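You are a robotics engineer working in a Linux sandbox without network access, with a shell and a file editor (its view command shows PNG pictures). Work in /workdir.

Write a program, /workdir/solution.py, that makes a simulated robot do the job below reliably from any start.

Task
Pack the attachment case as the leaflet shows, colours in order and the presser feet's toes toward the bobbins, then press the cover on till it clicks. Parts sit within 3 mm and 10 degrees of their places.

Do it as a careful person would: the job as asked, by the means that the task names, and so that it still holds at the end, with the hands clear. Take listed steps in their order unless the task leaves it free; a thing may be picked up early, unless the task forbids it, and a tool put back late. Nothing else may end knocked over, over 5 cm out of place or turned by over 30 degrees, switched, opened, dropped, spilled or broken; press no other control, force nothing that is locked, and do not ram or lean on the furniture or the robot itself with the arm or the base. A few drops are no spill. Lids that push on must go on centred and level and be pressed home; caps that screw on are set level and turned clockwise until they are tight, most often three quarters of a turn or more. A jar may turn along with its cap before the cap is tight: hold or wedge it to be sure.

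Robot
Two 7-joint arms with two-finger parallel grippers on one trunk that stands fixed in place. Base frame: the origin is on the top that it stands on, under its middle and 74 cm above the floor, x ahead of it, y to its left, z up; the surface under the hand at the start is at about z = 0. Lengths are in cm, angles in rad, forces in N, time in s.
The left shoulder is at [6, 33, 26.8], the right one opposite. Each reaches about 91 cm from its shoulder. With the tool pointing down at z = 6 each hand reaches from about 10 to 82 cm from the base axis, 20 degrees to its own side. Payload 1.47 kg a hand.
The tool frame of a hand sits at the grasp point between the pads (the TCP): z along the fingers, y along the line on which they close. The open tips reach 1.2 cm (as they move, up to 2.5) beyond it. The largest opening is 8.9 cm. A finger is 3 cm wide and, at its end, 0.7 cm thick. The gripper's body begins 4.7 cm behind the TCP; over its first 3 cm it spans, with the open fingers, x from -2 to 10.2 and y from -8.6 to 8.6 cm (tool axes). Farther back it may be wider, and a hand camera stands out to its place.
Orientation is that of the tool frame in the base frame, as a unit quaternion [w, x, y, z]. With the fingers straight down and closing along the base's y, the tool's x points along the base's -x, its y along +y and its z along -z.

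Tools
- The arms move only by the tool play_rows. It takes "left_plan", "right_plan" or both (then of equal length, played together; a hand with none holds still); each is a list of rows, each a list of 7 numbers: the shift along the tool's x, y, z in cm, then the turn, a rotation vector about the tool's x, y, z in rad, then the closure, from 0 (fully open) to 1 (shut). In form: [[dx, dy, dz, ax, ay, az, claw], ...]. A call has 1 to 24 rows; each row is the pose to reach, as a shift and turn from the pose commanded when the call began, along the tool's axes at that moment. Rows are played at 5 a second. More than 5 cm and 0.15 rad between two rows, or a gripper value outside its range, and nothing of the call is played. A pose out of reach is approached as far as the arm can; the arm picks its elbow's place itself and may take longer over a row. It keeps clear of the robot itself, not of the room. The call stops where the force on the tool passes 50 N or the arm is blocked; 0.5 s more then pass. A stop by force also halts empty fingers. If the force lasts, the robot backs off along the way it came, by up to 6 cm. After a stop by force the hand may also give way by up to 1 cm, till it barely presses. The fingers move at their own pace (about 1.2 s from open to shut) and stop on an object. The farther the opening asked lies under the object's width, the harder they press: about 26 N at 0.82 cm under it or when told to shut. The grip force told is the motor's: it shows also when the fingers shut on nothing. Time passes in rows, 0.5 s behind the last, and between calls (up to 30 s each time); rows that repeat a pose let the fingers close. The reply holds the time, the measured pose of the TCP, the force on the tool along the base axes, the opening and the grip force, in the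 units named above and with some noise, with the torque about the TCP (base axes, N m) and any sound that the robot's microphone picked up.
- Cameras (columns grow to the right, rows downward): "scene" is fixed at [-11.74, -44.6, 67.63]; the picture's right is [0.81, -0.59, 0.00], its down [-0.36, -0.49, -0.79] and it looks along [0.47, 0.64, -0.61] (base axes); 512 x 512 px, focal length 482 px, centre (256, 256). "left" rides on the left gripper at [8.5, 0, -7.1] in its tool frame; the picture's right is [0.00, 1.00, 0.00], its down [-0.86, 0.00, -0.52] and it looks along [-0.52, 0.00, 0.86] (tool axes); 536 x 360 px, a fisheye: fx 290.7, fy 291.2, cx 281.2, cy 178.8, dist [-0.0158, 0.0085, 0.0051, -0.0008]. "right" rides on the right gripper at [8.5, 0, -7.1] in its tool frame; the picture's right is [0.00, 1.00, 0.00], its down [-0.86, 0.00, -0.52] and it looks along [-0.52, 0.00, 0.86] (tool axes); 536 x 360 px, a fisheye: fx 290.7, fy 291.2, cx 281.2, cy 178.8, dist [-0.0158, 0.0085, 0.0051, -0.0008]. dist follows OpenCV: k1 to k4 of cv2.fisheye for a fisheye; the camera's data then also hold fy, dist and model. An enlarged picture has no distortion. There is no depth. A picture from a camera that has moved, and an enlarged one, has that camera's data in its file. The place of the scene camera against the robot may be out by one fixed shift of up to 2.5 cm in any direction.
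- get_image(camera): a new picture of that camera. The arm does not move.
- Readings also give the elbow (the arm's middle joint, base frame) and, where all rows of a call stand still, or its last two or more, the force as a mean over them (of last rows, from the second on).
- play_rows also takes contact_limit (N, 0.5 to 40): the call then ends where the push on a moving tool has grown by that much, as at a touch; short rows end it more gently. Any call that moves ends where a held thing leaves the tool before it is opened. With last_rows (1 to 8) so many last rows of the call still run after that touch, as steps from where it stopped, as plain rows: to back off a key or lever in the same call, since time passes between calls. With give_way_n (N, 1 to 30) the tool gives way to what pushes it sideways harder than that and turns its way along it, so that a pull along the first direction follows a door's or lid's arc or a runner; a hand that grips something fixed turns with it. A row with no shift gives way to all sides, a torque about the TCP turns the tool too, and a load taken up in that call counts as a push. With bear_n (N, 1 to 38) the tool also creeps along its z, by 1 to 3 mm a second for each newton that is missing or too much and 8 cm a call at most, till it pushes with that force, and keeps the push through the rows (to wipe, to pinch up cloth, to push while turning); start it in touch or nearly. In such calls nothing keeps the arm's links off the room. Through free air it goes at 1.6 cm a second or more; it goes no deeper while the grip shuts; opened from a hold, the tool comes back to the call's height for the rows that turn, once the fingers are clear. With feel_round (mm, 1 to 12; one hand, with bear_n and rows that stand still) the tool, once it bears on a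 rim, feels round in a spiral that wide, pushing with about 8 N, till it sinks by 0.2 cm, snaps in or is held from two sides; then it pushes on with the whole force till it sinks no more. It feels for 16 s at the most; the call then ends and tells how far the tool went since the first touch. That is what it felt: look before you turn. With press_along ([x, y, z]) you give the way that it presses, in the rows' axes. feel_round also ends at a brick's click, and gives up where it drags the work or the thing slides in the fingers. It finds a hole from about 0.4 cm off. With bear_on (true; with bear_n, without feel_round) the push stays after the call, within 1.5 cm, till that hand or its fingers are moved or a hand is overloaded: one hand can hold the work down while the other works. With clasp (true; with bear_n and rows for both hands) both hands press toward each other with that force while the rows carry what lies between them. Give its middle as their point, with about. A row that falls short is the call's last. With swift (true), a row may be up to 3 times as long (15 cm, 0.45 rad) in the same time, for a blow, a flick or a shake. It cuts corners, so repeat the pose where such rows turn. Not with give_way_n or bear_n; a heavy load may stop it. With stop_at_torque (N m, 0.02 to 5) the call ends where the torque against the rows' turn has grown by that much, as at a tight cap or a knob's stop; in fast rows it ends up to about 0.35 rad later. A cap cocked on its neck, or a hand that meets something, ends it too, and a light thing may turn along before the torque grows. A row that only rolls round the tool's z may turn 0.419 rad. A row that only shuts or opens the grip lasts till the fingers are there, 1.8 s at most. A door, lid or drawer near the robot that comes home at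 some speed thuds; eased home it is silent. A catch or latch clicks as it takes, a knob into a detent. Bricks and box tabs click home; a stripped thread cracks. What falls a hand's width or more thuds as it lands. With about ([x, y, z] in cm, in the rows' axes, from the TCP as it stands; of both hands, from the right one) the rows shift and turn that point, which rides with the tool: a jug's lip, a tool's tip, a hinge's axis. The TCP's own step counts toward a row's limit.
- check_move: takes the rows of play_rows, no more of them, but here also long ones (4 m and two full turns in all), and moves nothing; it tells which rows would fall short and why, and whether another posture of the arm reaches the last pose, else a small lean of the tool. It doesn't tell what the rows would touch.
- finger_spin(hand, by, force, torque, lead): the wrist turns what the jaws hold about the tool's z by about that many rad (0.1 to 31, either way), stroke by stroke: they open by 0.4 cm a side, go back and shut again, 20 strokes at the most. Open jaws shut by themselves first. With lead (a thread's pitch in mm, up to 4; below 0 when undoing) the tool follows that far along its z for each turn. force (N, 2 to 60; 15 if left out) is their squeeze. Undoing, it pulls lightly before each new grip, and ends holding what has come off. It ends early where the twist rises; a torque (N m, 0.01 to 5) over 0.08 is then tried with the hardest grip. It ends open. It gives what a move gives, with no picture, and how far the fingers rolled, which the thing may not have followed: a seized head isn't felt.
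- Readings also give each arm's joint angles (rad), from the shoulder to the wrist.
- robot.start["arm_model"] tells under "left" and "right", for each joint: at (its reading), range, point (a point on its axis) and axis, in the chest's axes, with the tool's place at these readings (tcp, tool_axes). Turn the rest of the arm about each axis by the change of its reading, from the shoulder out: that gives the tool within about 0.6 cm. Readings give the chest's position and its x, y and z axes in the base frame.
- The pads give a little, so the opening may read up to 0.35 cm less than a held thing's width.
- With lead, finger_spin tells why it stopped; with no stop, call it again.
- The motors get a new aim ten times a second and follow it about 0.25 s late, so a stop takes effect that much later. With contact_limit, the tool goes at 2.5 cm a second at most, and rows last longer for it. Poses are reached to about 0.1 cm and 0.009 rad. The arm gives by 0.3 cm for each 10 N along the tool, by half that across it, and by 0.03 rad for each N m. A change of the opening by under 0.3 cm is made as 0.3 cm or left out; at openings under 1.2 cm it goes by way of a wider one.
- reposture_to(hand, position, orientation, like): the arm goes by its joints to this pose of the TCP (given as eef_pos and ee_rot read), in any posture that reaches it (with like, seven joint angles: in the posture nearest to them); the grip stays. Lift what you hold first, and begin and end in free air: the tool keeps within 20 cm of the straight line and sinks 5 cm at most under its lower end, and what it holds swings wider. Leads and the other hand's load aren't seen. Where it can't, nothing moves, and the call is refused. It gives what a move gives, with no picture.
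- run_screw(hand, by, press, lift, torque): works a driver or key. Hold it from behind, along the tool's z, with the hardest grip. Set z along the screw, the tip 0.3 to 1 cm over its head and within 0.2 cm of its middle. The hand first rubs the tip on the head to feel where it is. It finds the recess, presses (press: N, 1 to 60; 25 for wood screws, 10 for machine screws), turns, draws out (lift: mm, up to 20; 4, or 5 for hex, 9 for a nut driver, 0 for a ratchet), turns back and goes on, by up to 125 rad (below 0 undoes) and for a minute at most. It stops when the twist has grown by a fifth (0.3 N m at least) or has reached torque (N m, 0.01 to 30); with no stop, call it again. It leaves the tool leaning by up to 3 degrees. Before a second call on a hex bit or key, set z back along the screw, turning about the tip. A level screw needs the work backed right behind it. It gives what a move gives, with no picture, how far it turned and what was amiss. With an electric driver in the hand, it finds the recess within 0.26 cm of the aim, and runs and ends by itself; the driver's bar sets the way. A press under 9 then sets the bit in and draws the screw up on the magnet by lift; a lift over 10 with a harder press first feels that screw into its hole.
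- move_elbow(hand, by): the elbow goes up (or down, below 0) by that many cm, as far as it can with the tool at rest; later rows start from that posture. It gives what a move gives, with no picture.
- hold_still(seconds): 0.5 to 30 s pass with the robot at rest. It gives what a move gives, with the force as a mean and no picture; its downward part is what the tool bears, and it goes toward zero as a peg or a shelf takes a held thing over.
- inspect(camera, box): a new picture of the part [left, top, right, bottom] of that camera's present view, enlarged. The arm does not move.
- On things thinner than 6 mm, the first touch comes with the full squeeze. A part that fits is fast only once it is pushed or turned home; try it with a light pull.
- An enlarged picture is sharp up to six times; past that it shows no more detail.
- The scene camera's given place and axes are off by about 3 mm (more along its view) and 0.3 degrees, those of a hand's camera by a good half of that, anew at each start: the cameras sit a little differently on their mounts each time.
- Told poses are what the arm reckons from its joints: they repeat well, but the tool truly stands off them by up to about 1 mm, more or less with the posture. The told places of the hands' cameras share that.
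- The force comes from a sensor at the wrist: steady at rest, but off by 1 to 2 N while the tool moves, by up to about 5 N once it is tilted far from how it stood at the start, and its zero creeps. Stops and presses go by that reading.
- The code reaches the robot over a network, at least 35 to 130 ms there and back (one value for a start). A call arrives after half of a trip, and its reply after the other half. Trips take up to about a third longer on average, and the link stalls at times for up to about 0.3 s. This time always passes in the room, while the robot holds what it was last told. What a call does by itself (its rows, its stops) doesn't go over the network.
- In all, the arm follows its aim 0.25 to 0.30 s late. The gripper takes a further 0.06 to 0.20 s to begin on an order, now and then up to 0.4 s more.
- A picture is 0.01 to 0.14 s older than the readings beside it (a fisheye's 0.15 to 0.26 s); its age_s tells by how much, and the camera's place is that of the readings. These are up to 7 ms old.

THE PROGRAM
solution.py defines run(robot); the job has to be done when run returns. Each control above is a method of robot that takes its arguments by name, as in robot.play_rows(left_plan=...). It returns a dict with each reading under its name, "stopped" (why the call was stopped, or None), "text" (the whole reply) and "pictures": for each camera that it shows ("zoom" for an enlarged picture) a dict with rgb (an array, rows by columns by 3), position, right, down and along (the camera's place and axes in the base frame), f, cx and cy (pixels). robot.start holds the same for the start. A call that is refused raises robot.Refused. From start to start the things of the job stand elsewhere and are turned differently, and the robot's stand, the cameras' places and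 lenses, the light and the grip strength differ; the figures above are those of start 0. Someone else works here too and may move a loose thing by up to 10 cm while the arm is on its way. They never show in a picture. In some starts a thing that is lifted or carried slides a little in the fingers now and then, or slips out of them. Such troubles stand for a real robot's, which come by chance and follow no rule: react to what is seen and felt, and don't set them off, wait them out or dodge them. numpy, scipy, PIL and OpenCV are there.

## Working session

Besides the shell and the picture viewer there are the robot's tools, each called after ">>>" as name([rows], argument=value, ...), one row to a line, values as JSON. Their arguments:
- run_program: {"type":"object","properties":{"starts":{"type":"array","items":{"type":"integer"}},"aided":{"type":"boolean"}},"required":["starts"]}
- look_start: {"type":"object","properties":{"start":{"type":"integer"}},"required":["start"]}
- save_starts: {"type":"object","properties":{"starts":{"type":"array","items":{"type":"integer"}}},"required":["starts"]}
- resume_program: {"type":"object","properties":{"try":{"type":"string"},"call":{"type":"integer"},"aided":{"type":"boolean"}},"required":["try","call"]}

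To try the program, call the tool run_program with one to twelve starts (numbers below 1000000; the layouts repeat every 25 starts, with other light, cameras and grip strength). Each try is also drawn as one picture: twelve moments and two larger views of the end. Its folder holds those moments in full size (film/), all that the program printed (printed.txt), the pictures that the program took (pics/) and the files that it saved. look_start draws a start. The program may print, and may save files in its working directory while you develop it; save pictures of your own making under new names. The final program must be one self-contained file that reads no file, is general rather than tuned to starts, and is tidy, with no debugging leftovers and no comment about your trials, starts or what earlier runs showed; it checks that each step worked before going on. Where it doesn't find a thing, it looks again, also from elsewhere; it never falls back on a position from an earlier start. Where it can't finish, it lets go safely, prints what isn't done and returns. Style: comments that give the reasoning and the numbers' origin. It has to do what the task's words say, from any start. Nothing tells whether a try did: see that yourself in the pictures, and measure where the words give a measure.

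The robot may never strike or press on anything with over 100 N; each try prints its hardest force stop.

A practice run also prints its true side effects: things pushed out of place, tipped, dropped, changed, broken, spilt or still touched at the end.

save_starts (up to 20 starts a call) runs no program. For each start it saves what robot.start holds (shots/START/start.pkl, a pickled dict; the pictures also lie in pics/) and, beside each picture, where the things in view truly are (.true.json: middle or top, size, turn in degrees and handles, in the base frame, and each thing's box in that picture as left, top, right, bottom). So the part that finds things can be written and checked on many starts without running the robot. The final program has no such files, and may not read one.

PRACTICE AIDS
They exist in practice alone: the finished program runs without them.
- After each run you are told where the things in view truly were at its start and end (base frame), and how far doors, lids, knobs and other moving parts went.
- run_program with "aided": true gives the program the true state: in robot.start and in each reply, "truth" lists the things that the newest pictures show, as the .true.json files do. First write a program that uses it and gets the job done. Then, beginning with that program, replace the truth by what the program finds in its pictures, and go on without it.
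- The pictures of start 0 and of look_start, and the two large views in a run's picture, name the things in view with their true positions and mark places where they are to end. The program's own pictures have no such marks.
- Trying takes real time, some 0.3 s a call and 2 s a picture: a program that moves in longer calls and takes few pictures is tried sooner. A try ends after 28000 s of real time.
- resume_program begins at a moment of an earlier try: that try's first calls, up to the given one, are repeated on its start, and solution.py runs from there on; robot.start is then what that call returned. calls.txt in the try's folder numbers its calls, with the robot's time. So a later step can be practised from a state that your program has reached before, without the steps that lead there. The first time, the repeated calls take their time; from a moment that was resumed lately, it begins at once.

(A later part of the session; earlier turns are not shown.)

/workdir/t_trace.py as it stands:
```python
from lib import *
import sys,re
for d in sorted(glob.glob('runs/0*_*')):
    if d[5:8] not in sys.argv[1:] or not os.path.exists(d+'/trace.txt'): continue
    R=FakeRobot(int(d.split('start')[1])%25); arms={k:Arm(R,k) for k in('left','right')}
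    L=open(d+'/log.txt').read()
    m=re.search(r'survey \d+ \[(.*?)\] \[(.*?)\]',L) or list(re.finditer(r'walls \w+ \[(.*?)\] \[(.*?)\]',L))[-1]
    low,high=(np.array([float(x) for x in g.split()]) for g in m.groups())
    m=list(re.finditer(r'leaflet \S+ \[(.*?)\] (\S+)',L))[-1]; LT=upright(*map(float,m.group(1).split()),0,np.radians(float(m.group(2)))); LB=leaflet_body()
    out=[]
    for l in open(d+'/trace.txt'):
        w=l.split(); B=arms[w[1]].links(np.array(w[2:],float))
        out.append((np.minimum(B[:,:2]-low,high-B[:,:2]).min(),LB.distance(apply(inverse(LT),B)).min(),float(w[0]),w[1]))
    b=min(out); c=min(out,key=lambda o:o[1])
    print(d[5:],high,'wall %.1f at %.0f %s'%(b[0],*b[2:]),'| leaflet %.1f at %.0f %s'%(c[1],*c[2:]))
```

```bash
cd /workdir; cat v/s1.txt | awk '{print $1,$3,$4}' | tr '\n' ';'; echo; python t_trace.py 039; grep -v "rollout failed" runs/039_start704/log.txt | grep -B16 -A14 -m1 "blocked" | cut -c1-200
```

```text
525 ok t;526 ok t;527 ok t;528 ok t;529 ok t;530 ok t;531 ok t;532 ok t;533 ok t;534 ok t;535 ok t;536 ok t;537 ok t;538 ok t;539 ok t;540 ok t;541 ok t;542 ok t;543 ok t;544 ok t;545 ok t;546 ok t;547 ok t;548 ok t;549 ok t;
039_start700 [74. 88.] wall 15.8 at 473 right | leaflet 10.3 at 358 left
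039_start701 [74.  87.5] wall 14.1 at 480 left | leaflet 8.7 at 482 left
039_start702 [74. 88.] wall 17.7 at 487 left | leaflet 10.1 at 490 left
039_start703 [68.5 53. ] wall 6.9 at 600 left | leaflet 7.4 at 390 right
039_start704 [69. 83.] wall 14.3 at 289 right | leaflet 2.0 at 289 right
039_start705 [69.  88.5] wall 16.4 at 571 left | leaflet 8.8 at 573 left
039_start706 [64.  73.5] wall 16.9 at 196 left | leaflet 7.0 at 147 left
039_start707 [74. 88.] wall 10.7 at 672 right | leaflet 10.8 at 390 left
039_start708 [69. 83.] wall 12.3 at 310 right | leaflet 8.1 at 175 right
039_start709 [63.5 68.5] wall 12.8 at 282 left | leaflet 9.9 at 144 right
039_start710 [73.5 88.5] wall 13.1 at 220 right | leaflet 7.8 at 421 left
039_start711 [74.  88.5] wall 12.3 at 160 left | leaflet 9.4 at 165 left
 244.7 in seat gliding foot 54 0.25 0.13
 247.0 elbow right 0.49 0.00 [ 1.51   0.576 -0.435] [ 1.178  0.534 -0.019] [ 0.003  0.002 -0.022]
 251.1 case fit 57 0.89 [31.03  18.539 -0.01 ] [ 0.    -0.    -0.001]
 251.1 speck [41.5 24.   0.8] zip foot 0.31 bobbin case 0.33 seam guide 0.29 gliding foot 0.32 gliding foot 0.82
 251.1 clutter 5 (array([ 28., -83.,   0.]), array([ 48. , -43.5,  27. ]))
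 256.6 elbow right 0.43 0.01 [0.883 0.653 0.41 ] [1.112 0.62  0.07 ] [0.052 0.007 0.015]
 262.8 study gliding foot 2 0.84 at [41.835 23.923  1.288] lean 1.74 lowest -0.06
 262.8 == gliding foot [41.84 23.92  1.35]
 271.8 elbow right 0.61 0.00 [ 1.285  0.841 -0.428] [1.019 0.798 0.   ] [ 0.043 -0.037  0.002]
 271.8 option right gliding foot cost 13.1 w 1.60 1.4 lean 0.45 put 0.95 twists -0.95 2.04 goal [29.6 -1.2  1.4] 6
 273.9 pick fit 61 0.90 [-0.081  0.032 -0.011] 0.0
 279.1 gripped 1.6 [ 0.012 -0.054 -0.007] [0.9 0.5 0.4]
 279.1 carry 28 top 3.4
 285.5 right STOP stopped (right hand): the force on the tool passed its limit at 80 N (the readings are from after the stop); the commanded pose is now the measured one HEARD None at [32.06 13.39  4.
 285.5 REFUSED reposture [32.06 13.39  4.51]
 286.4 elbow right 1.03 0.04 [ 1.105  0.644 -0.499] [0.576 0.635 0.098] [-0.021  0.042 -0.014]
 288.9 right STOP stopped in row 10 (right hand): the arm was blocked (forearm on something outside); the commanded pose is now the measured one HEARD None at [31.52  1.01  5.86] gap 1.6 F [ 0.2 -0.5 
 288.9 MISHAP gliding foot the move was stopped: stopped in row 10 (right hand): the arm was blocked (forearm on something outside); the commanded pose is now the measured one
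 288.9 no route right [33.5  0.2  8.7] [32.6 -1.8  5.7] [ 0.55   1.03  -0.07   1.313 -2.427 -1.508  0.574]
 288.9 no route right [33.5  0.2  8.7] [26.4  2.6  5.7] [ 0.55   1.03  -0.07   1.313 -2.427 -1.508  0.574]
 303.0 set down [-0.055  0.108 -0.169] lean 1.24 fall -0.17
 306.1 == gliding foot False
 312.4 elbow right 0.26 0.00 [0.67  0.642 0.248] [ 0.759  0.159 -0.058] [-0.015  0.025  0.03 ]
 312.4 no route right [ 47.9 -18.5  11.2] [ 53.7 -17.6  19.2] [ 0.759  0.159 -0.058  2.409 -1.262  1.002  2.449]
 314.8 speck [ 52.5 -23.    0.8] zip foot 0.36 bobbin case 0.33 seam guide 0.36 gliding foot 0.43 gliding foot 0.85
 314.8 clutter 5 (array([ 28., -83.,   0.]), array([ 48. , -43.5,  27. ]))
 325.6 study gliding foot 2 0.82 at [ 52.773 -23.35    1.302] lean 1.74 lowest -0.04
 325.6 == gliding foot [ 52.77 -23.35   1.34]
 325.6 no route right [ 53.6 -24.2  12.3] [ 54.7 -25.4   7.4] [ 0.459  0.157 -0.255  2.194 -0.059  0.744  1.049]
 332.8 no route right [ 45.2 -25.4  16. ] [ 54.7 -25.4   7.4] [ 0.445 -0.147 -0.248  2.405 -0.051  0.88   1.035]
 332.8 option right gliding foot cost 4.8 w 1.60 1.4 lean 0.50 put 0.95 twists -0.99 -1.04 goal [ 53.8 -29.7   0.6] None
```

```bash
cd /workdir && grep -v "rollout failed\| elbow \|clutter\|parked\|no route" runs/039_start703/log.txt | awk '/MISHAP seam guide it slipped/{c++} c>=2' | head -34 | cut -c1-210; sed -n '/^def strays/,/^def [a-z_]*(/p;' src/f_find.py
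```

```text
 832.5 MISHAP seam guide it slipped out of the fingers
 832.5 == seam guide False
 845.3 in seat seam guide 130 0.48 0.30
 851.8 case fit 133 0.75 [ 31.012 -11.474   0.011] [-0.     0.     0.002]
 851.8 speck [ 29.   -18.     2.17] zip foot 0.31 gliding foot 0.32 bobbin case 0.63 seam guide 0.35 seam guide 0.46
 851.8 speck [35.5  -8.    2.17] red bobbin 0.00 yellow bobbin 0.00 zip foot 0.06 gliding foot 0.10 hemming foot 0.41 bobbin case 0.01 orange needle pack 0.47 purple needle pack 0.01 oil bottle 0.00 seam guide 
 865.5 case fit 137 0.70 [ 31.024 -11.444  -0.001] [-0.     0.     0.002]
 865.5 speck [ 29.   -20.     2.17] zip foot 0.30 gliding foot 0.17 bobbin case 0.63 seam guide 0.41 seam guide 0.52
 881.3 case fit 140 0.74 [ 31.023 -11.486  -0.004] [-0.     0.    -0.003]
 881.3 speck [ 28.5  -18.     2.17] zip foot 0.40 gliding foot 0.35 bobbin case 0.77 seam guide 0.56 seam guide 0.50
 899.1 case fit 143 0.76 [ 31.023 -11.481   0.002] [ 0.     0.    -0.001]
 899.1 speck [ 29.   -20.5    2.17] zip foot 0.33 gliding foot 0.26 bobbin case 0.68 seam guide 0.32 seam guide 0.49
 899.1 speck [ 29.5  -17.5    2.17] zip foot 0.28 gliding foot 0.28 bobbin case 0.68 seam guide 0.48 seam guide 0.40
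 912.4 case fit 147 0.77 [ 30.988 -11.532  -0.005] [-0.     0.     0.001]
 918.3 case fit 149 0.77 [ 31.014 -11.427   0.001] [ 0.     0.    -0.001]
 931.9 case fit 151 0.76 [ 31.079 -11.505   0.008] [-0.     0.    -0.001]
 940.8 case fit 153 0.72 [ 31.017 -11.441   0.003] [-0.     0.     0.004]
 945.4 case fit 155 0.73 [ 31.043 -11.457   0.001] [-0.     0.     0.001]
 952.9 case fit 157 0.75 [ 31.022 -11.506  -0.001] [-0.     0.     0.001]
 960.4 case fit 159 0.75 [ 31.03  -11.46    0.004] [-0.  0. -0.]
 966.2 case fit 161 0.76 [ 31.016 -11.504   0.009] [-0.    -0.     0.001]
 975.9 case fit 163 0.77 [ 31.    -11.522  -0.004] [-0.  0.  0.]
 992.0 case fit 167 0.73 [ 31.013 -11.404   0.011] [0.    0.    0.001]
 996.6 case fit 169 0.77 [ 30.985 -11.449   0.007] [ 0.  0. -0.]
1030.6 speck [63.  29.5  0.8] zip foot 0.18 gliding foot 0.20 bobbin case 0.22 seam guide 0.28 seam guide 0.38
1042.9 case fit 177 0.70 [ 31.164 -11.535  -0.001] [-0.     0.     0.007]
1046.6 case fit 179 0.73 [ 31.179 -11.47   -0.   ] [-0.     0.     0.006]
1064.0 == seam guide False
1076.2 in seat seam guide 183 0.49 0.05
1085.0 case fit 187 0.77 [ 31.043 -11.422  -0.   ] [-0.     0.     0.005]
1085.0 speck [ 29.   -20.5    2.17] blue bobbin 0.00 zip foot 0.35 gliding foot 0.34 bobbin case 0.67 seam guide 0.38 seam guide 0.48
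1098.6 case fit 190 0.75 [ 31.081 -11.533   0.01 ] [-0.     0.     0.008]
1098.6 speck [ 29.   -18.5    2.17] zip foot 0.33 gliding foot 0.35 bobbin case 0.69 seam guide 0.41 seam guide 0.46
1098.6 speck [35.5  -8.    2.17] red bobbin 0.00 zip foot 0.15 gliding foot 0.06 hemming foot 0.49 bobbin case 0.02 orange needle pack 0.61 purple needle pack 0.03 seam guide 0.12 seam guide 0.20
def strays(view, case, parts):
    """Where something lies on the case that is neither foam, pocket, peg nor a packed part."""
    def slab(part, z, more):
        kind, _, _, a, b, _, _ = part.shape.solids[0]
        shape = Shape(1)
        shape.solids.append((kind, 0, 0, a + more, b + more, z, z))
        return silhouette(shape, case @ part.seat, view)

    top, peg = Shape(1), Shape(1)
    top.box(0, 0, 19.2, 12.8, FOAM_TOP, FOAM_TOP)
    peg.cone(0, 0, 0.45, 0.45, 0, 1.1)
    foam, depth = silhouette(top, case, view), FOAM_TOP - POCKET_FLOOR
    floors, free = np.zeros_like(foam), np.ones_like(foam)
    for part in parts:
        if part.packed:
            free &= ~silhouette(part.shape, case @ part.seat, view, 0.25)
        if part.on_peg:
            foam &= ~silhouette(peg, case @ part.seat, view)
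        else:
            foam &= ~slab(part, depth, 0.25)
            floors |= slab(part, 0, -0.1) & slab(part, depth, -0.1)
    tint, odd = tints(view.smooth), np.zeros(foam.shape, np.float32)
    # The spreads are three times the grain's, which is coarser on the dark foam.
    for region, spread in ((foam & free, (0.1, 0.2, 0.45)), (floors & free, (0.08, 0.14, 0.5))):
        if region.any():
            odd[region] = np.clip(norm((tint[region] - np.median(tint[region], 0)) / spread) - 0.7, 0, 1)
    chart = Chart(view, FOAM_TOP + 0.6)
    odd = chart.laid_out(cv2.GaussianBlur(odd, (0, 0), 0.6 * view.scale_at(case[:3, 3])))
    return peaks(chart.points, odd * chart.seen, 0.15)


def hued(view, hue):
```

```bash
cd /workdir && wc -l src/*.py && ls runs | tail -20
```

```text
   284 src/a_geom.py
   166 src/b_view.py
   226 src/c_things.py
   252 src/d_arm.py
   310 src/e_room.py
   307 src/f_find.py
   412 src/g_scout.py
   279 src/h_plan.py
   325 src/i_job.py
    15 src/z_debug.py
  2576 total
038_start403
038_start414
038_start428
038_start526
038_start531
038_start535
038_start553
038_start614
039_start700
039_start701
039_start702
039_start703
039_start704
039_start705
039_start706
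039_start707
039_start708
039_start709
039_start710
039_start711
```

```bash
cd /workdir && cat src/d_arm.py
```

```text
# ----------------------------------------------------------------------------
# An arm with its hand and camera
# ----------------------------------------------------------------------------

OPEN = 8.9
# The hand camera in the tool frame, as described: it looks 31 degrees in toward the fingers.
MOUNT = pose((8.5, 0, -7.1), (0, -0.5428, 0)) @ pose(turn=(0, 0, PI / 2))
# Kept from the joints' stops (rad): at one the robot would swing its elbow out, except at the elbow's own.
OFF_STOPS = np.array([0.12, 0.12, 0.12, 0.06, 0.12, 0.12, 0.12])
# How far (cm) the elbow may sink under its highest place before a move, and before a long move
# halts to raise it. Sideways that is a swing of about 3 and 8 cm.
SLIGHT, WANDERED = 0.2, 1.3


class Mishap(Exception):
    """A step did not work out; the job looks again and goes on from what it then sees."""


def hand_pose(position, yaw, tilt=0.0):
    """Fingers down, the camera looking toward yaw; a tilt of 0.54 turns its view straight down."""
    return upright(*position, yaw) @ pose(turn=(0, PI + tilt, 0))


def heading(T):
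    """The yaw of hand_pose: the line on which the jaws close stays about level."""
    return np.arctan2(-T[0, 1], T[1, 1])


def backed(T, cm):
    return T @ pose((0, 0, -cm))


class Arm:
    def __init__(self, robot, name):
        self.robot, self.name = robot, name
        model, chest = robot.start["arm_model"][name], np.array(robot.start["chest position"])
        self.pivots, self.axes = np.array(model["point"]) + chest, np.array(model["axis"])
        self.zero, self.limits = np.array(model["at"]), np.array(model["range"]).T
        # With the third joint past a quarter turn, the elbow would fold over to its other side.
        self.limits[:, 2] = -1.7, 1.7
        self.home = pose(model["tcp"] + chest)
        self.home[:3, :3] = Rotation.from_matrix(np.transpose(model["tool_axes"])).as_matrix()
        self.shoulder = self.pivots[0]
        self.side = np.sign(self.shoulder[1])
        self.mount, self.calibrated, self.parked = MOUNT, False, False
        self.asked, self.heard, self.aim = OPEN, "", self.home
        self.read(robot.start)

    def ask(self, control, **arguments):
        try:
            return getattr(self.robot, control)(**arguments)
        except self.robot.Refused as refusal:
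            raise Mishap(f"{control} was refused: {refusal}") from refusal

    def read(self, reply):
        w, x, y, z = reply[self.name + "_ee_rot"]
        self.T = pose(reply[self.name + "_eef_pos"], Rotation.from_quat([x, y, z, w]).as_rotvec())
        self.joints = np.array(reply[self.name + "_joint angles"])
        self.gap = reply[self.name + "_finger_gap"]
        self.force = np.array(reply[self.name + "_contact_force"])
        self.stopped = reply["stopped"]
        self.heard += str(reply.get("heard") or "")
        # Rows count from the commanded pose, which is not told. Each move ends some 0.3 mm off it,
        # anew each time, so a reading corrects the reckoning only in part unless the move was cut short.
        # Under a load the arm has given way, and the reading tells nothing of it.
        off = inverse(self.aim) @ self.T
        if not self.stopped and norm(off[:3, 3]) < 0.2 and norm(turn_of(off)) < 0.02:
            self.aim = self.aim @ pose(0.3 * off[:3, 3], 0.3 * turn_of(off))
        elif self.stopped or norm(self.force) < 8:
            self.aim = self.T
        self.time = reply["time"]  # DBG
        trace(self)  # DBG
        if (self.stopped and "as was asked" not in self.stopped) or reply.get("heard"): log(self.name, "STOP", self.stopped, "HEARD", reply.get("heard"), "at", self.T[:3, 3].round(2), "gap", self.gap, "F", self.force)  # DBG

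    def chain(self, joints):
        """The tool's pose and the joints' pivots and axes at these joint angles."""
        R, shift = np.eye(3), np.zeros(3)
        pivots, axes = np.empty((7, 3)), np.empty((7, 3))
        for i, angle in enumerate(joints - self.zero):
            pivots[i], axes[i] = R @ self.pivots[i] + shift, R @ self.axes[i]
            R = R @ cv2.Rodrigues(self.axes[i] * angle)[0]
            shift = pivots[i] - R @ self.pivots[i]
        T = pose(shift)
        T[:3, :3] = R
        return T @ self.home, pivots, axes

    def solve(self, joints, goal, rounds=5, free=1):
        """The joint angles at a nearby goal, or None. Like the robot, it moves the (free) joints least."""
        # A joint that is now close to its stop may stay that close.
        low = np.minimum(self.limits[0] + OFF_STOPS, self.joints - 0.02)
        high = np.maximum(self.limits[1] - OFF_STOPS, self.joints + 0.02)
        for _ in range(rounds):
            T, pivots, axes = self.chain(joints)
            # 30 cm, about a link's length, weigh as much as one rad.
            error = np.r_[(goal - T)[:3, 3] / 30, cv2.Rodrigues(goal[:3, :3] @ T[:3, :3].T)[0].ravel()]
            if norm(error) < 0.003:
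                return joints if ((low < joints) & (joints < high)).all() else None
            J = np.vstack([np.cross(axes, T[:3, 3] - pivots).T / 30, axes.T]) * free
            step = J.T @ np.linalg.solve(J @ J.T + 1e-4 * np.eye(6), error)
            joints = joints + step / max(abs(step).max() / 0.3, 1)
        return None

    def posture(self, T):
        """The joint angles at T with the elbow at its highest, where the third joint is at 0; or None."""
        guess = np.array([-self.side * self.bearing(T), 0, 0, 2.0, 0, 1.0, self.side * self.twist(T)])
        return self.solve(np.clip(guess, -2.9, 2.9), T, 20, np.arange(7) != 2)

    def sag(self, joints):
        """How far the elbow is under the top of its circle round the line from shoulder to wrist."""
        _, pivots, _ = self.chain(joints)
        line, upper = unit(pivots[5] - pivots[1]), pivots[3] - pivots[1]
        spoke = upper - line * (line @ upper)
        return norm(spoke) * norm(line[:2]) - spoke[2]

    def raise_elbow(self):
        """Left to itself the elbow wanders aside. At its highest it is in line with the hand, away from walls."""
        top = self.posture(self.aim)
        if top is None or self.sag(self.joints) < SLIGHT:
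            return
        x, y, z, w = Rotation.from_matrix(self.aim[:3, :3]).as_quat().tolist()
        place = dict(hand=self.name, position=self.aim[:3, 3].tolist(), orientation=[w, x, y, z])
        before = self.joints  # DBG
        try:
            # The joints go straight to the new posture; in steps of 0.35 rad the tool strays by under 5 mm.
            for like in np.linspace(self.joints, top, int(abs(self.joints[2]) / 0.35) + 2)[1:]:
                self.read(self.ask("reposture_to", like=like.tolist(), **place))
        except Mishap:
            log("REFUSED reposture", self.aim[:3, 3])  # DBG
            self.read(self.ask("move_elbow", hand=self.name, by=20))
        log("elbow", self.name, "%.2f %.2f" % (self.sag(before), self.sag(self.joints)), before[:3], self.joints[:3], (self.T - self.aim)[:3, 3])  # DBG

    def unwind(self):
        """A wrist that starts near its stop has pushed the elbow far aside; turned back, it lets the elbow rise."""
        if abs(self.twist(self.T)) > 2.7:
            self.go(self.aim @ pose(turn=0.6 * self.side * np.sign(self.joints[6]) * EZ))
        self.raise_elbow()

    def links(self, joints):
        """Middles of balls, 6 cm in radius, that take in the arm from shoulder to flange.

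        Measured in pictures from the other hand: along their axes the second joint's housing stands
        out by 11.7 cm toward the other arm, the fourth's and the sixth's by 12 and 8.5 cm away from it.
        """
        T, pivots, axes = self.chain(joints)
        shoulder, elbow, wrist, flange = pivots[[1, 3, 4, 6]]
        second, fourth, sixth = self.side * axes[1::2]
        up, out = unit(pivots[2] - shoulder), axes[4] * np.sign(axes[4] @ (wrist - elbow))
        ends = [(shoulder, shoulder + 25 * up), (shoulder - 7.5 * second, shoulder - 7.5 * second + 13 * up),
                (elbow - fourth, elbow + 7.5 * fourth), (elbow + 7.5 * fourth, wrist - 25 * out + 3 * fourth),
                (wrist - 26 * out, wrist), (wrist - 12 * out + 2 * sixth, wrist + 4 * sixth),
                (flange - 10 * T[:3, 2], flange)]
        return np.vstack([np.linspace(a, b, n) for (a, b), n in zip(ends, (5, 3, 2, 3, 6, 3, 3))])

    def bearing(self, T):
        return np.arctan2(T[1, 3] - self.shoulder[1], T[0, 3] - self.shoulder[0])

    def twist(self, T):
        """About the last joint's angle: 0 with the camera on the far side, at its stop near pi."""
        return wrap(heading(T) - self.bearing(T) - PI)

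    def over(self, point, twist, tilt):
        return hand_pose(point, self.bearing(pose(point)) + PI + twist, tilt)

    def aimed(self, point, twist, tilt, distance):
        """A pose from which the camera has a point in the middle of its picture."""
        T = self.over(point, twist, tilt)
        return shifted(T, point - apply(T @ MOUNT, distance * EZ))

    def rows(self, poses):
        closure = float(np.clip(1 - self.asked / OPEN, 0, 1))
        rows, last = [], np.zeros(3)
        for T in poses:
            step = inverse(self.aim) @ T
            turn = turn_of(step)
            # Past half a circle the vector would flip, and the robot would turn the other way round.
            last = min(turn, turn - 2 * PI * unit(turn), key=lambda v: norm(v - last))
            rows.append([*map(float, (*step[:3, 3], *last)), closure])
        return {self.name + "_plan": rows}

    def play(self, poses, **options):
        """Runs through the poses, a row each; returns why it was stopped, or None."""
        # 20 rows a call keep a call's turn under half a circle.
        for start in range(0, len(poses), 20):
            rows = between(self.aim, poses[start], 4.9, 0.148)
            if len(rows) > 2:
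                raise Mishap("the arm fell short of its way")
            rows += poses[start + 1:start + 20]
            reply = self.ask("play_rows", **self.rows(rows), **options)
            self.aim = rows[-1]
            self.read(reply)
            if self.stopped:
                return self.stopped
        return None

    def follow(self, poses):
        """A move through free air; a row at rest at its end lets the arm settle."""
        if self.play(poses + poses[-1:]):
            raise Mishap("the move was stopped: " + self.stopped)
        if norm((self.T - poses[-1])[:3, 3]) > 0.6:
            raise Mishap("the arm fell short of its goal")

    def sweep(self, poses):
        """A long move, in legs after each of which the elbow is raised."""
        while poses:
            joints, rows = self.joints, 0
            while rows < len(poses) and (rows < 4 or joints is None or self.sag(joints) < WANDERED):
                joints, rows = joints if joints is None else self.solve(joints, poses[rows]), rows + 1
            self.follow(poses[:rows])
            poses = poses[rows:]
            if poses:
                self.raise_elbow()

    def go(self, goal, cm=1.5):
        self.follow(between(self.aim, goal, cm))

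    def feel(self, goal, cm, newtons):
        """Goes toward goal in rows of so many cm; returns whether a push of so many newtons stopped it."""
        return bool(self.play(between(self.aim, goal, cm) + [goal], contact_limit=newtons))

    def set_gap(self, gap):
        self.asked = min(gap, OPEN)
        self.play([self.aim] * 3)

    def would_follow(self, *legs):
        """Asks the robot, which knows its reach and its own body best; it takes 24 rows."""
        picks = [leg[i] for leg in legs for i in np.unique(np.linspace(0, len(leg) - 1, 11).astype(int))]
        try:
            reply = self.ask("check_move", **self.rows(picks))
        except Mishap:
            return False
        if "every row is in reach" not in reply["text"]: log("check", reply["text"][:300])  # DBG
        return "fall short" not in reply["text"]

    def view(self, picture):
        # The told camera pose is off by more than the tool's pose with the mount behind it.
        view = View(picture, self.T @ self.mount, [(gripper_shape(self.gap), self.T)])
        keep(self, view)  # DBG
        return view

    def look(self):
        return self.view(self.ask("get_image", camera=self.name)["pictures"][self.name])

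    def zoom(self, point, radius):
        """An enlarged picture of a ball round a point, as far as the camera has it in view."""
        whole = View(self.robot.start["pictures"][self.name], self.T @ self.mount)
        middle, half = whole.pixels(point), radius * whole.scale_at(point)
        size = np.array(whole.image.shape[1::-1]) - 1
        middle = np.clip(middle, 4, size - 4)
        box = np.r_[np.maximum(middle - half, 0), np.minimum(middle + half, size)]
        return self.view(self.ask("inspect", camera=self.name, box=[int(v) for v in box])["pictures"]["zoom"])
```

```bash
cd /workdir && cat src/e_room.py
```

```text
# ----------------------------------------------------------------------------
# The room, and ways through it
# ----------------------------------------------------------------------------

LINK = 7.0  # kept free round the middles of the arm's balls; the housings end 2 cm short of that
NARROW = 5.7  # and at the very least, on the way out of a tight spot
ROW = 2.5  # cm a row in transit, which is 12 cm a second
CLEAR = 8.5  # fingertips this high pass over all that is loose; the cover is the tallest, with 7 cm
TALL = 27.0  # the leaflet's height; whatever else stands on the table is taken to be as tall
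HIGH = 36.0  # a TCP this high clears it, wherever it stands
CELL, CORNER, CELLS = 0.5, np.array([-20, -110]), (240, 440)  # the grid of all maps; x runs down the rows


def cell_of(points):
    index = np.rint((points[..., :2] - CORNER) / CELL).astype(int)
    return np.clip(index[..., 0], 0, CELLS[0] - 1), np.clip(index[..., 1], 0, CELLS[1] - 1)


def cell_points(z):
    rows, columns = np.indices(CELLS)
    return np.dstack([rows * CELL + CORNER[0], columns * CELL + CORNER[1], np.full(CELLS, z)])


def disc(radius):
    n = round(radius / CELL)
    return (np.hypot(*np.mgrid[-n:n + 1, -n:n + 1]) < n + 0.5).astype(np.uint8)


def opened(mask, radius):
    """The parts of a map's mask that hold a disc of this radius."""
    return cv2.morphologyEx(mask.astype(np.uint8), cv2.MORPH_OPEN, disc(radius)) > 0


def stand_shape():
    """The robot's own fixed parts: the mast with its plate, and the arms' columns with their plugs."""
    shape = Shape(1)
    shape.cone(0, 0, 4.9, 4.9, 0, 7)
    shape.box(-3, 0, 18.6, 5, 0, 9.3)
    shape.box(-5, 0, 14.6, 5, 9.3, 60)
    for y in (-33, 33):
        shape.cone(6, y, 6.4, 6.4, 0, 18)
        shape.box(-2, y, 7, 7, 0, 5)
        shape.cone(6, y, 9.5, 9.5, 18, 34)
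    return shape


@lru_cache(maxsize=None)
def hand_points(gap, step):
    """Points on the hand, its camera and the wrist, at most step apart on the fingers."""
    bulk = Shape(1)
    bulk.box(7, 0, 7, 8, -10.5, -5.7)
    bulk.cone(0, 0, 5, 5, -22, -13)
    fingers = gripper_shape(gap).skin(step)
    coarse = gripper_shape(gap).skin(1.4)
    return np.vstack([fingers[fingers[:, 2] > -2], coarse[coarse[:, 2] <= -2], bulk.skin(1.8)])


def heights_of(bodies, margin):
    """A map of the highest of the (shape, pose) pairs within margin of each cell."""
    heights = np.zeros(CELLS, np.float32)
    solids = [apply(T, corners) for shape, T in bodies for corners in shape.corners()]
    for solid in sorted(solids, key=lambda points: points[:, 2].max()):
        hull = cv2.convexHull(np.stack(cell_of(solid)[::-1], 1).astype(np.int32))
        cv2.fillConvexPoly(heights, hull, float(solid[:, 2].max()))
    return cv2.dilate(heights, disc(margin))


def distances(body, points):
    """Distance of each point from a (shape, pose) pair, up to 2 cm."""
    shape, T = body
    local, result = apply(inverse(T), points), np.full(points.shape[:-1], 2.0)
    near = ((local > shape.bounds[0] - 2) & (local < shape.bounds[1] + 2)).all(-1)
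    if near.any():
        result[near] = np.minimum(shape.distance(local[near]), 2.0)
    return result


def apply_each(poses, points):
    return points @ poses[:, :3, :3].transpose(0, 2, 1) + poses[:, None, :3, 3]


def rows_through(knots):
    legs = [between(a, b, 1.4 * ROW, 0.14) for a, b in zip(knots, knots[1:]) if abs(a - b).max() > 0.002]
    return sum(legs, []) or knots[-1:]


def level_way(arm, start, joints, goal, bow, turning):
    """Poses a row apart on a line bowed sideways by bow; the wrist turns in the given part of it."""
    t = np.linspace(0, 1, 41)
    a, b = start[:3, 3], goal[:3, 3]
    # A hand that only turns on the spot bows toward or away from the robot.
    aside = unit(np.cross(EZ, b - a + 0.5 * EY))
    points = a + np.outer(t, b - a) + bow * np.outer(np.sin(PI * t), aside)
    # The last joint tells which way round the wrist stands; it can't pass through pi.
    twist = arm.side * joints[6] + wrap(arm.twist(start) - arm.side * joints[6])
    done = np.interp(t, turning, (0, 1))
    bearing = np.unwrap(np.arctan2(*(points - arm.shoulder)[:, 1::-1].T))
    yaw = bearing + PI + twist + done * (arm.twist(goal) - twist)
    leans = [turn_of(inverse(hand_pose(a, heading(T))) @ T) for T in (start, goal)]
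    lean = leans[0] + np.outer(done, leans[1] - leans[0])
    turn = np.hypot(np.diff(yaw), norm(np.diff(lean, axis=0)))
    rows = np.r_[0, np.cumsum(np.maximum(norm(np.diff(points, axis=0)) / ROW, turn / 0.13) + 1e-6)]
    at = np.linspace(0, rows[-1], int(rows[-1]) + 2)
    samples = np.array([np.interp(at, rows, column) for column in np.c_[points, yaw, lean].T]).T
    return np.array([hand_pose(s[:3], s[3]) @ pose(turn=s[4:]) for s in samples])


class Room:
    def __init__(self, arms, things):
        self.arms, self.things = arms, things
        self.stand, self.leaflet, self.clutter = [(stand_shape(), np.eye(4))], [], []
        self.seen, self.bare = np.zeros(CELLS, bool), np.zeros(CELLS, bool)
        self.low, self.high = np.array([-np.inf, 0]), np.zeros(2)

    def allow_for(self, arm):
        """Walls may stand just beyond what the arms take up, until table is seen farther out."""
        taken = self.balls(arm, arm.joints)[:-3, :2]
        self.low, self.high = np.minimum(self.low, taken.min(0) - LINK), np.maximum(self.high, taken.max(0) + LINK)

    @staticmethod
    def balls(arm, joints):
        """The arm's links, and three more balls for the camera, the gripper's body and the fingers."""
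        return np.vstack([arm.links(joints), apply(arm.chain(joints)[0], [(8, 0, -8), (3, 0, -8), (0, 0, -3)])])

    def other(self, arm):
        return next(a for a in self.arms if a is not arm)

    def fixed(self):
        return self.stand + self.leaflet + self.clutter

    def loose(self, but=()):
        return [(thing.body, thing.T) for thing in self.things if thing.T is not None and thing not in but]

    def within_walls(self, points):
        """Distance of each point from the nearest wall."""
        return np.minimum(points[..., :2] - self.low, self.high - points[..., :2]).min(-1)

    def widen(self, chart, doubt=1):
        """Moves the walls out to the table's visible edge, less a doubt: 1 cm for the blur."""
        table = chart.main_table()[:, :2]
        if (self.within_walls(table) > 0).any():
            self.low = np.minimum(self.low, table.min(0) + doubt)
            self.high = np.maximum(self.high, table.max(0) - doubt)

    def take_in(self, chart):
        self.seen |= chart.seen
        self.bare |= opened(chart.table, 1.5)
        self.widen(chart)

    def mark_clutter(self):
        """Boxes over all that is larger than a part and was never seen as table."""
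        points, shape = cell_points(0), Shape(1)
        # Behind x = 15 the robot's own body is in the pictures, and the table ends.
        unknown = opened(self.seen & ~self.bare & (self.within_walls(points) > 0) & (points[..., 0] > 15), 4)
        for row in range(0, CELLS[0], 8):
            ends = np.flatnonzero(np.diff(np.r_[0, unknown[row:row + 8].any(0), 0])) * CELL + CORNER[1]
            for y0, y1 in ends.reshape(-1, 2):
                shape.box((row + 4) * CELL + CORNER[0], (y0 + y1) / 2, 8 * CELL, y1 - y0, 0, TALL)
        self.clutter = [(shape, np.eye(4))] if shape.solids else []
        log("clutter", len(shape.solids), shape.solids and shape.bounds)  # DBG

    def in_sight(self, point, eye):
        """Whether a point is over the table, which ends 10 cm behind the mast, and no fixed thing hides it."""
        line = np.linspace(point, eye, 60)
        return (point[0] > -10 and self.within_walls(point) > -1
                and all(distances(body, line).min() > 0 for body in self.fixed()))

    def clearances(self, points, but):
        """Least distance of the points from the walls and from each body, up to 2 cm."""
        return np.array([min(self.within_walls(points).min(), 2.0)]
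                        + [distances(body, points).min() for body in self.fixed() + self.loose(but)])

    def elbow_room(self, arm, postures, alone):
        """Least distance of the arm's balls from the walls, the table, the other arm and each tall thing.

        If it is to be alone, only the other arm's shoulder counts: the rest can get out of the way.
        """
        balls, other = np.array([self.balls(arm, joints) for joints in postures]), self.other(arm)
        links, others = balls[:, :-3], self.balls(other, other.joints)[:1 if alone else None]
        # The robot itself keeps its arms apart, so here their balls may touch.
        apart = norm(balls[..., None, :] - others).min() - 4.5
        gaps = [self.within_walls(links).min(), links[..., 2].min() - 1.5, apart]
        gaps += [shape.distance(apply(inverse(T), links)).min() for shape, T in self.leaflet + self.clutter]
        return np.array(gaps)

    def posture(self, arm, T):
        """The arm's joint angles at T, if it reaches there and has room; else None."""
        joints = arm.posture(T)
        # With the sixth joint near 0 the wrist is stretched straight, and can't bend sideways.
        if joints is None or joints[5] < 0.2:
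            return None
        return joints if self.elbow_room(arm, [joints], True).min() >= LINK else None

    def rollout(self, arm, joints, poses, alone=False):
        """The joint angles after the poses; None if the arm can't follow or would come near something."""
        postures = [joints]
        for T in poses:
            joints = arm.solve(postures[-1], T)
            # Near a singular posture a small step of the tool swings the joints far.
            if joints is None or abs(joints - postures[-1]).max() > 0.4:
                self.why = ("ik", len(postures), len(poses), postures[-1].round(2))  # DBG
                return None
            postures.append(joints)
            if arm.sag(joints) > WANDERED and (top := arm.posture(T)) is not None:
                postures.append(top)
        # An arm that is close to something to begin with may use up a little of its spare to get away.
        start = self.elbow_room(arm, postures[:1], alone)
        least = np.minimum(np.clip(NARROW, start - 0.7, start - 0.1), LINK)
        self.why = ("room", self.elbow_room(arm, postures, alone).round(1), least.round(1))  # DBG
        return postures[-1] if (self.elbow_room(arm, postures, alone) >= least).all() else None

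    def route(self, arm, start, joints, goal, points, floor, but=(), alone=False):
        """The poses of a way from start to goal and the joint angles at its end, or None.

        The hand's and its load's points stay above floor, and 1 cm above the loose things that they
        pass over. Of the bowed ways and the timings of the wrist's turn the shortest and lowest wins.
        """
        if not self.hand_passes([goal], points, but):
            return None
        heights = np.maximum(heights_of(self.loose(but), 1.5) + 1.0, floor)
        ways = []
        for bow, turning in product((0, 7, -7, 15, -15, 26, -26), ((0, 1), (0, 0.35), (0.65, 1), (0.35, 0.65))):
            poses = level_way(arm, start, joints, goal, bow, turning)
            placed = apply_each(poses, points)
            lack = np.maximum((heights[cell_of(placed)] - placed[..., 2]).max(1), 0)
            for least in (0, 10, 28):
                # The arm lags by a row or two and cuts corners, so it rises that much sooner.
                lift = maximum_filter1d(np.maximum(lack, least - placed[..., 2].min(1)), 5, mode="nearest")
                if least == 0 or least > max(floor, placed[..., 2].min()):
                    ways.append((len(poses) + 0.15 * lift.sum() + lift.max(), poses, lift))
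        ways = (rows_through([start, *(shifted(T, z * EZ) for T, z in zip(poses, lift)), goal])
                for _, poses, lift in sorted(ways, key=first))
        for rows in islice((rows for rows in ways if self.hand_passes([start] + rows, points, but)), 10):
            end = self.rollout(arm, joints, rows, alone)
            if end is not None:
                return rows, end
            log("rollout failed", self.why)  # DBG
        log("no route", arm.name, start[:3, 3].round(1), goal[:3, 3].round(1), joints)  # DBG
        return None

    def hand_passes(self, poses, points, but):
        """Whether the points keep 1 cm from walls and fixed things; less only near an end that is closer."""
        poses = np.array(poses)
        placed = apply_each(poses, points)
        free = np.min([self.within_walls(placed)] + [distances(body, placed) for body in self.fixed()], axis=(0, 2))
        ends = [free[i] - 0.1 + 0.1 * norm(poses[:, :3, 3] - poses[i, :3, 3]) for i in (0, -1)]
        if free[-1] < 0.05 or (free < np.minimum(np.minimum(*ends), 1.0)).any():
            return False
        # The last rows come down among the loose things.
        return all(distances(body, placed[-3:]).min() > 0.1 for body in self.loose(but))

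    @staticmethod
    def rise(arm):
        """Takes an empty hand out from among the things, so that it can open and turn freely."""
        lack = CLEAR - apply(arm.T, hand_points(round(arm.gap, 1), 1.0))[:, 2].min()
        if lack > 0.3:
            arm.go(shifted(arm.T, lack * EZ), ROW)

    def way_to(self, arm, goal, floor=CLEAR, alone=False):
        """The rows that take an empty hand, wide open, to goal; or None."""
        way = self.route(arm, arm.T, arm.joints, goal, hand_points(OPEN, 1.0), floor, alone=alone)
        return way and way[0]

    def travel(self, arm, goal, floor=CLEAR):
        """Goes to goal if there is a way, and if there is room to raise the elbow there, as the next move will."""
        return self.posture(arm, goal) is not None and self.steer(arm, goal, floor)

    def steer(self, arm, goal, floor):
        """Goes to goal if there is a way; returns whether it got there."""
        self.rise(arm)
        arm.raise_elbow()
        rows = self.way_to(arm, goal, floor)
        if rows is None or not arm.would_follow(rows):
            return False
        arm.asked, arm.parked = OPEN, False
        try:
            arm.sweep(rows)
        except Mishap as trouble:
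            print(f"{arm.name} arm: {trouble}")
            log("MISHAP in steer", arm.name, trouble, arm.T[:3, 3], arm.joints)  # DBG
            return False
        return True

    def back_off(self, arm, goal):
        """Takes the hand upright into the open, 40 cm from its shoulder, and turns it there as it is at goal."""
        way = unit((goal[:3, 3] - arm.shoulder) * (1, 1, 0))
        stand = arm.over(arm.shoulder * (1, 1, 0) + 40 * way + 16 * EZ, arm.twist(goal), 0)
        return abs(stand - arm.T).max() > 0.3 and self.travel(arm, stand)

    def parking_places(self, arm):
        """Poses out of the other arm's way: as far aside as the walls allow, and off the space over the case."""
        case, space, places = self.things[0], Shape(1), []
        space.box(0, 0, 21, 14.6, 0, HIGH)
        # A hand that is high up and near makes the elbow lean back; by a wall it has to be far out or low.
        for bearing, (reach, z) in product((1.0, 0.6, 0.2, -0.1, -0.3, -0.5), ((40, HIGH), (52, HIGH), (38, 14))):
            way = np.array([np.cos(bearing), arm.side * np.sin(bearing), 0])
            T = arm.over(arm.shoulder * (1, 1, 0) + reach * way + z * EZ, 0, 0)
            if (joints := self.posture(arm, T)) is not None:
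                # Turning aside swings the shoulder's housing forward. At 11 cm it leaves room for the other hand.
                clear = 11 if case.T is None else space.distance(apply(inverse(case.T), self.balls(arm, joints))).min()
                places.append((-min(int(clear), 11), T))
        return [T for _, T in sorted(places, key=first)]

    def park(self, arm):
        if not arm.parked and any(self.travel(arm, T) for T in self.parking_places(arm)):
            arm.raise_elbow()
            log("parked", arm.name, arm.T[:3, 3], "%.1f" % arm.bearing(arm.T))  # DBG
        arm.parked = True
```

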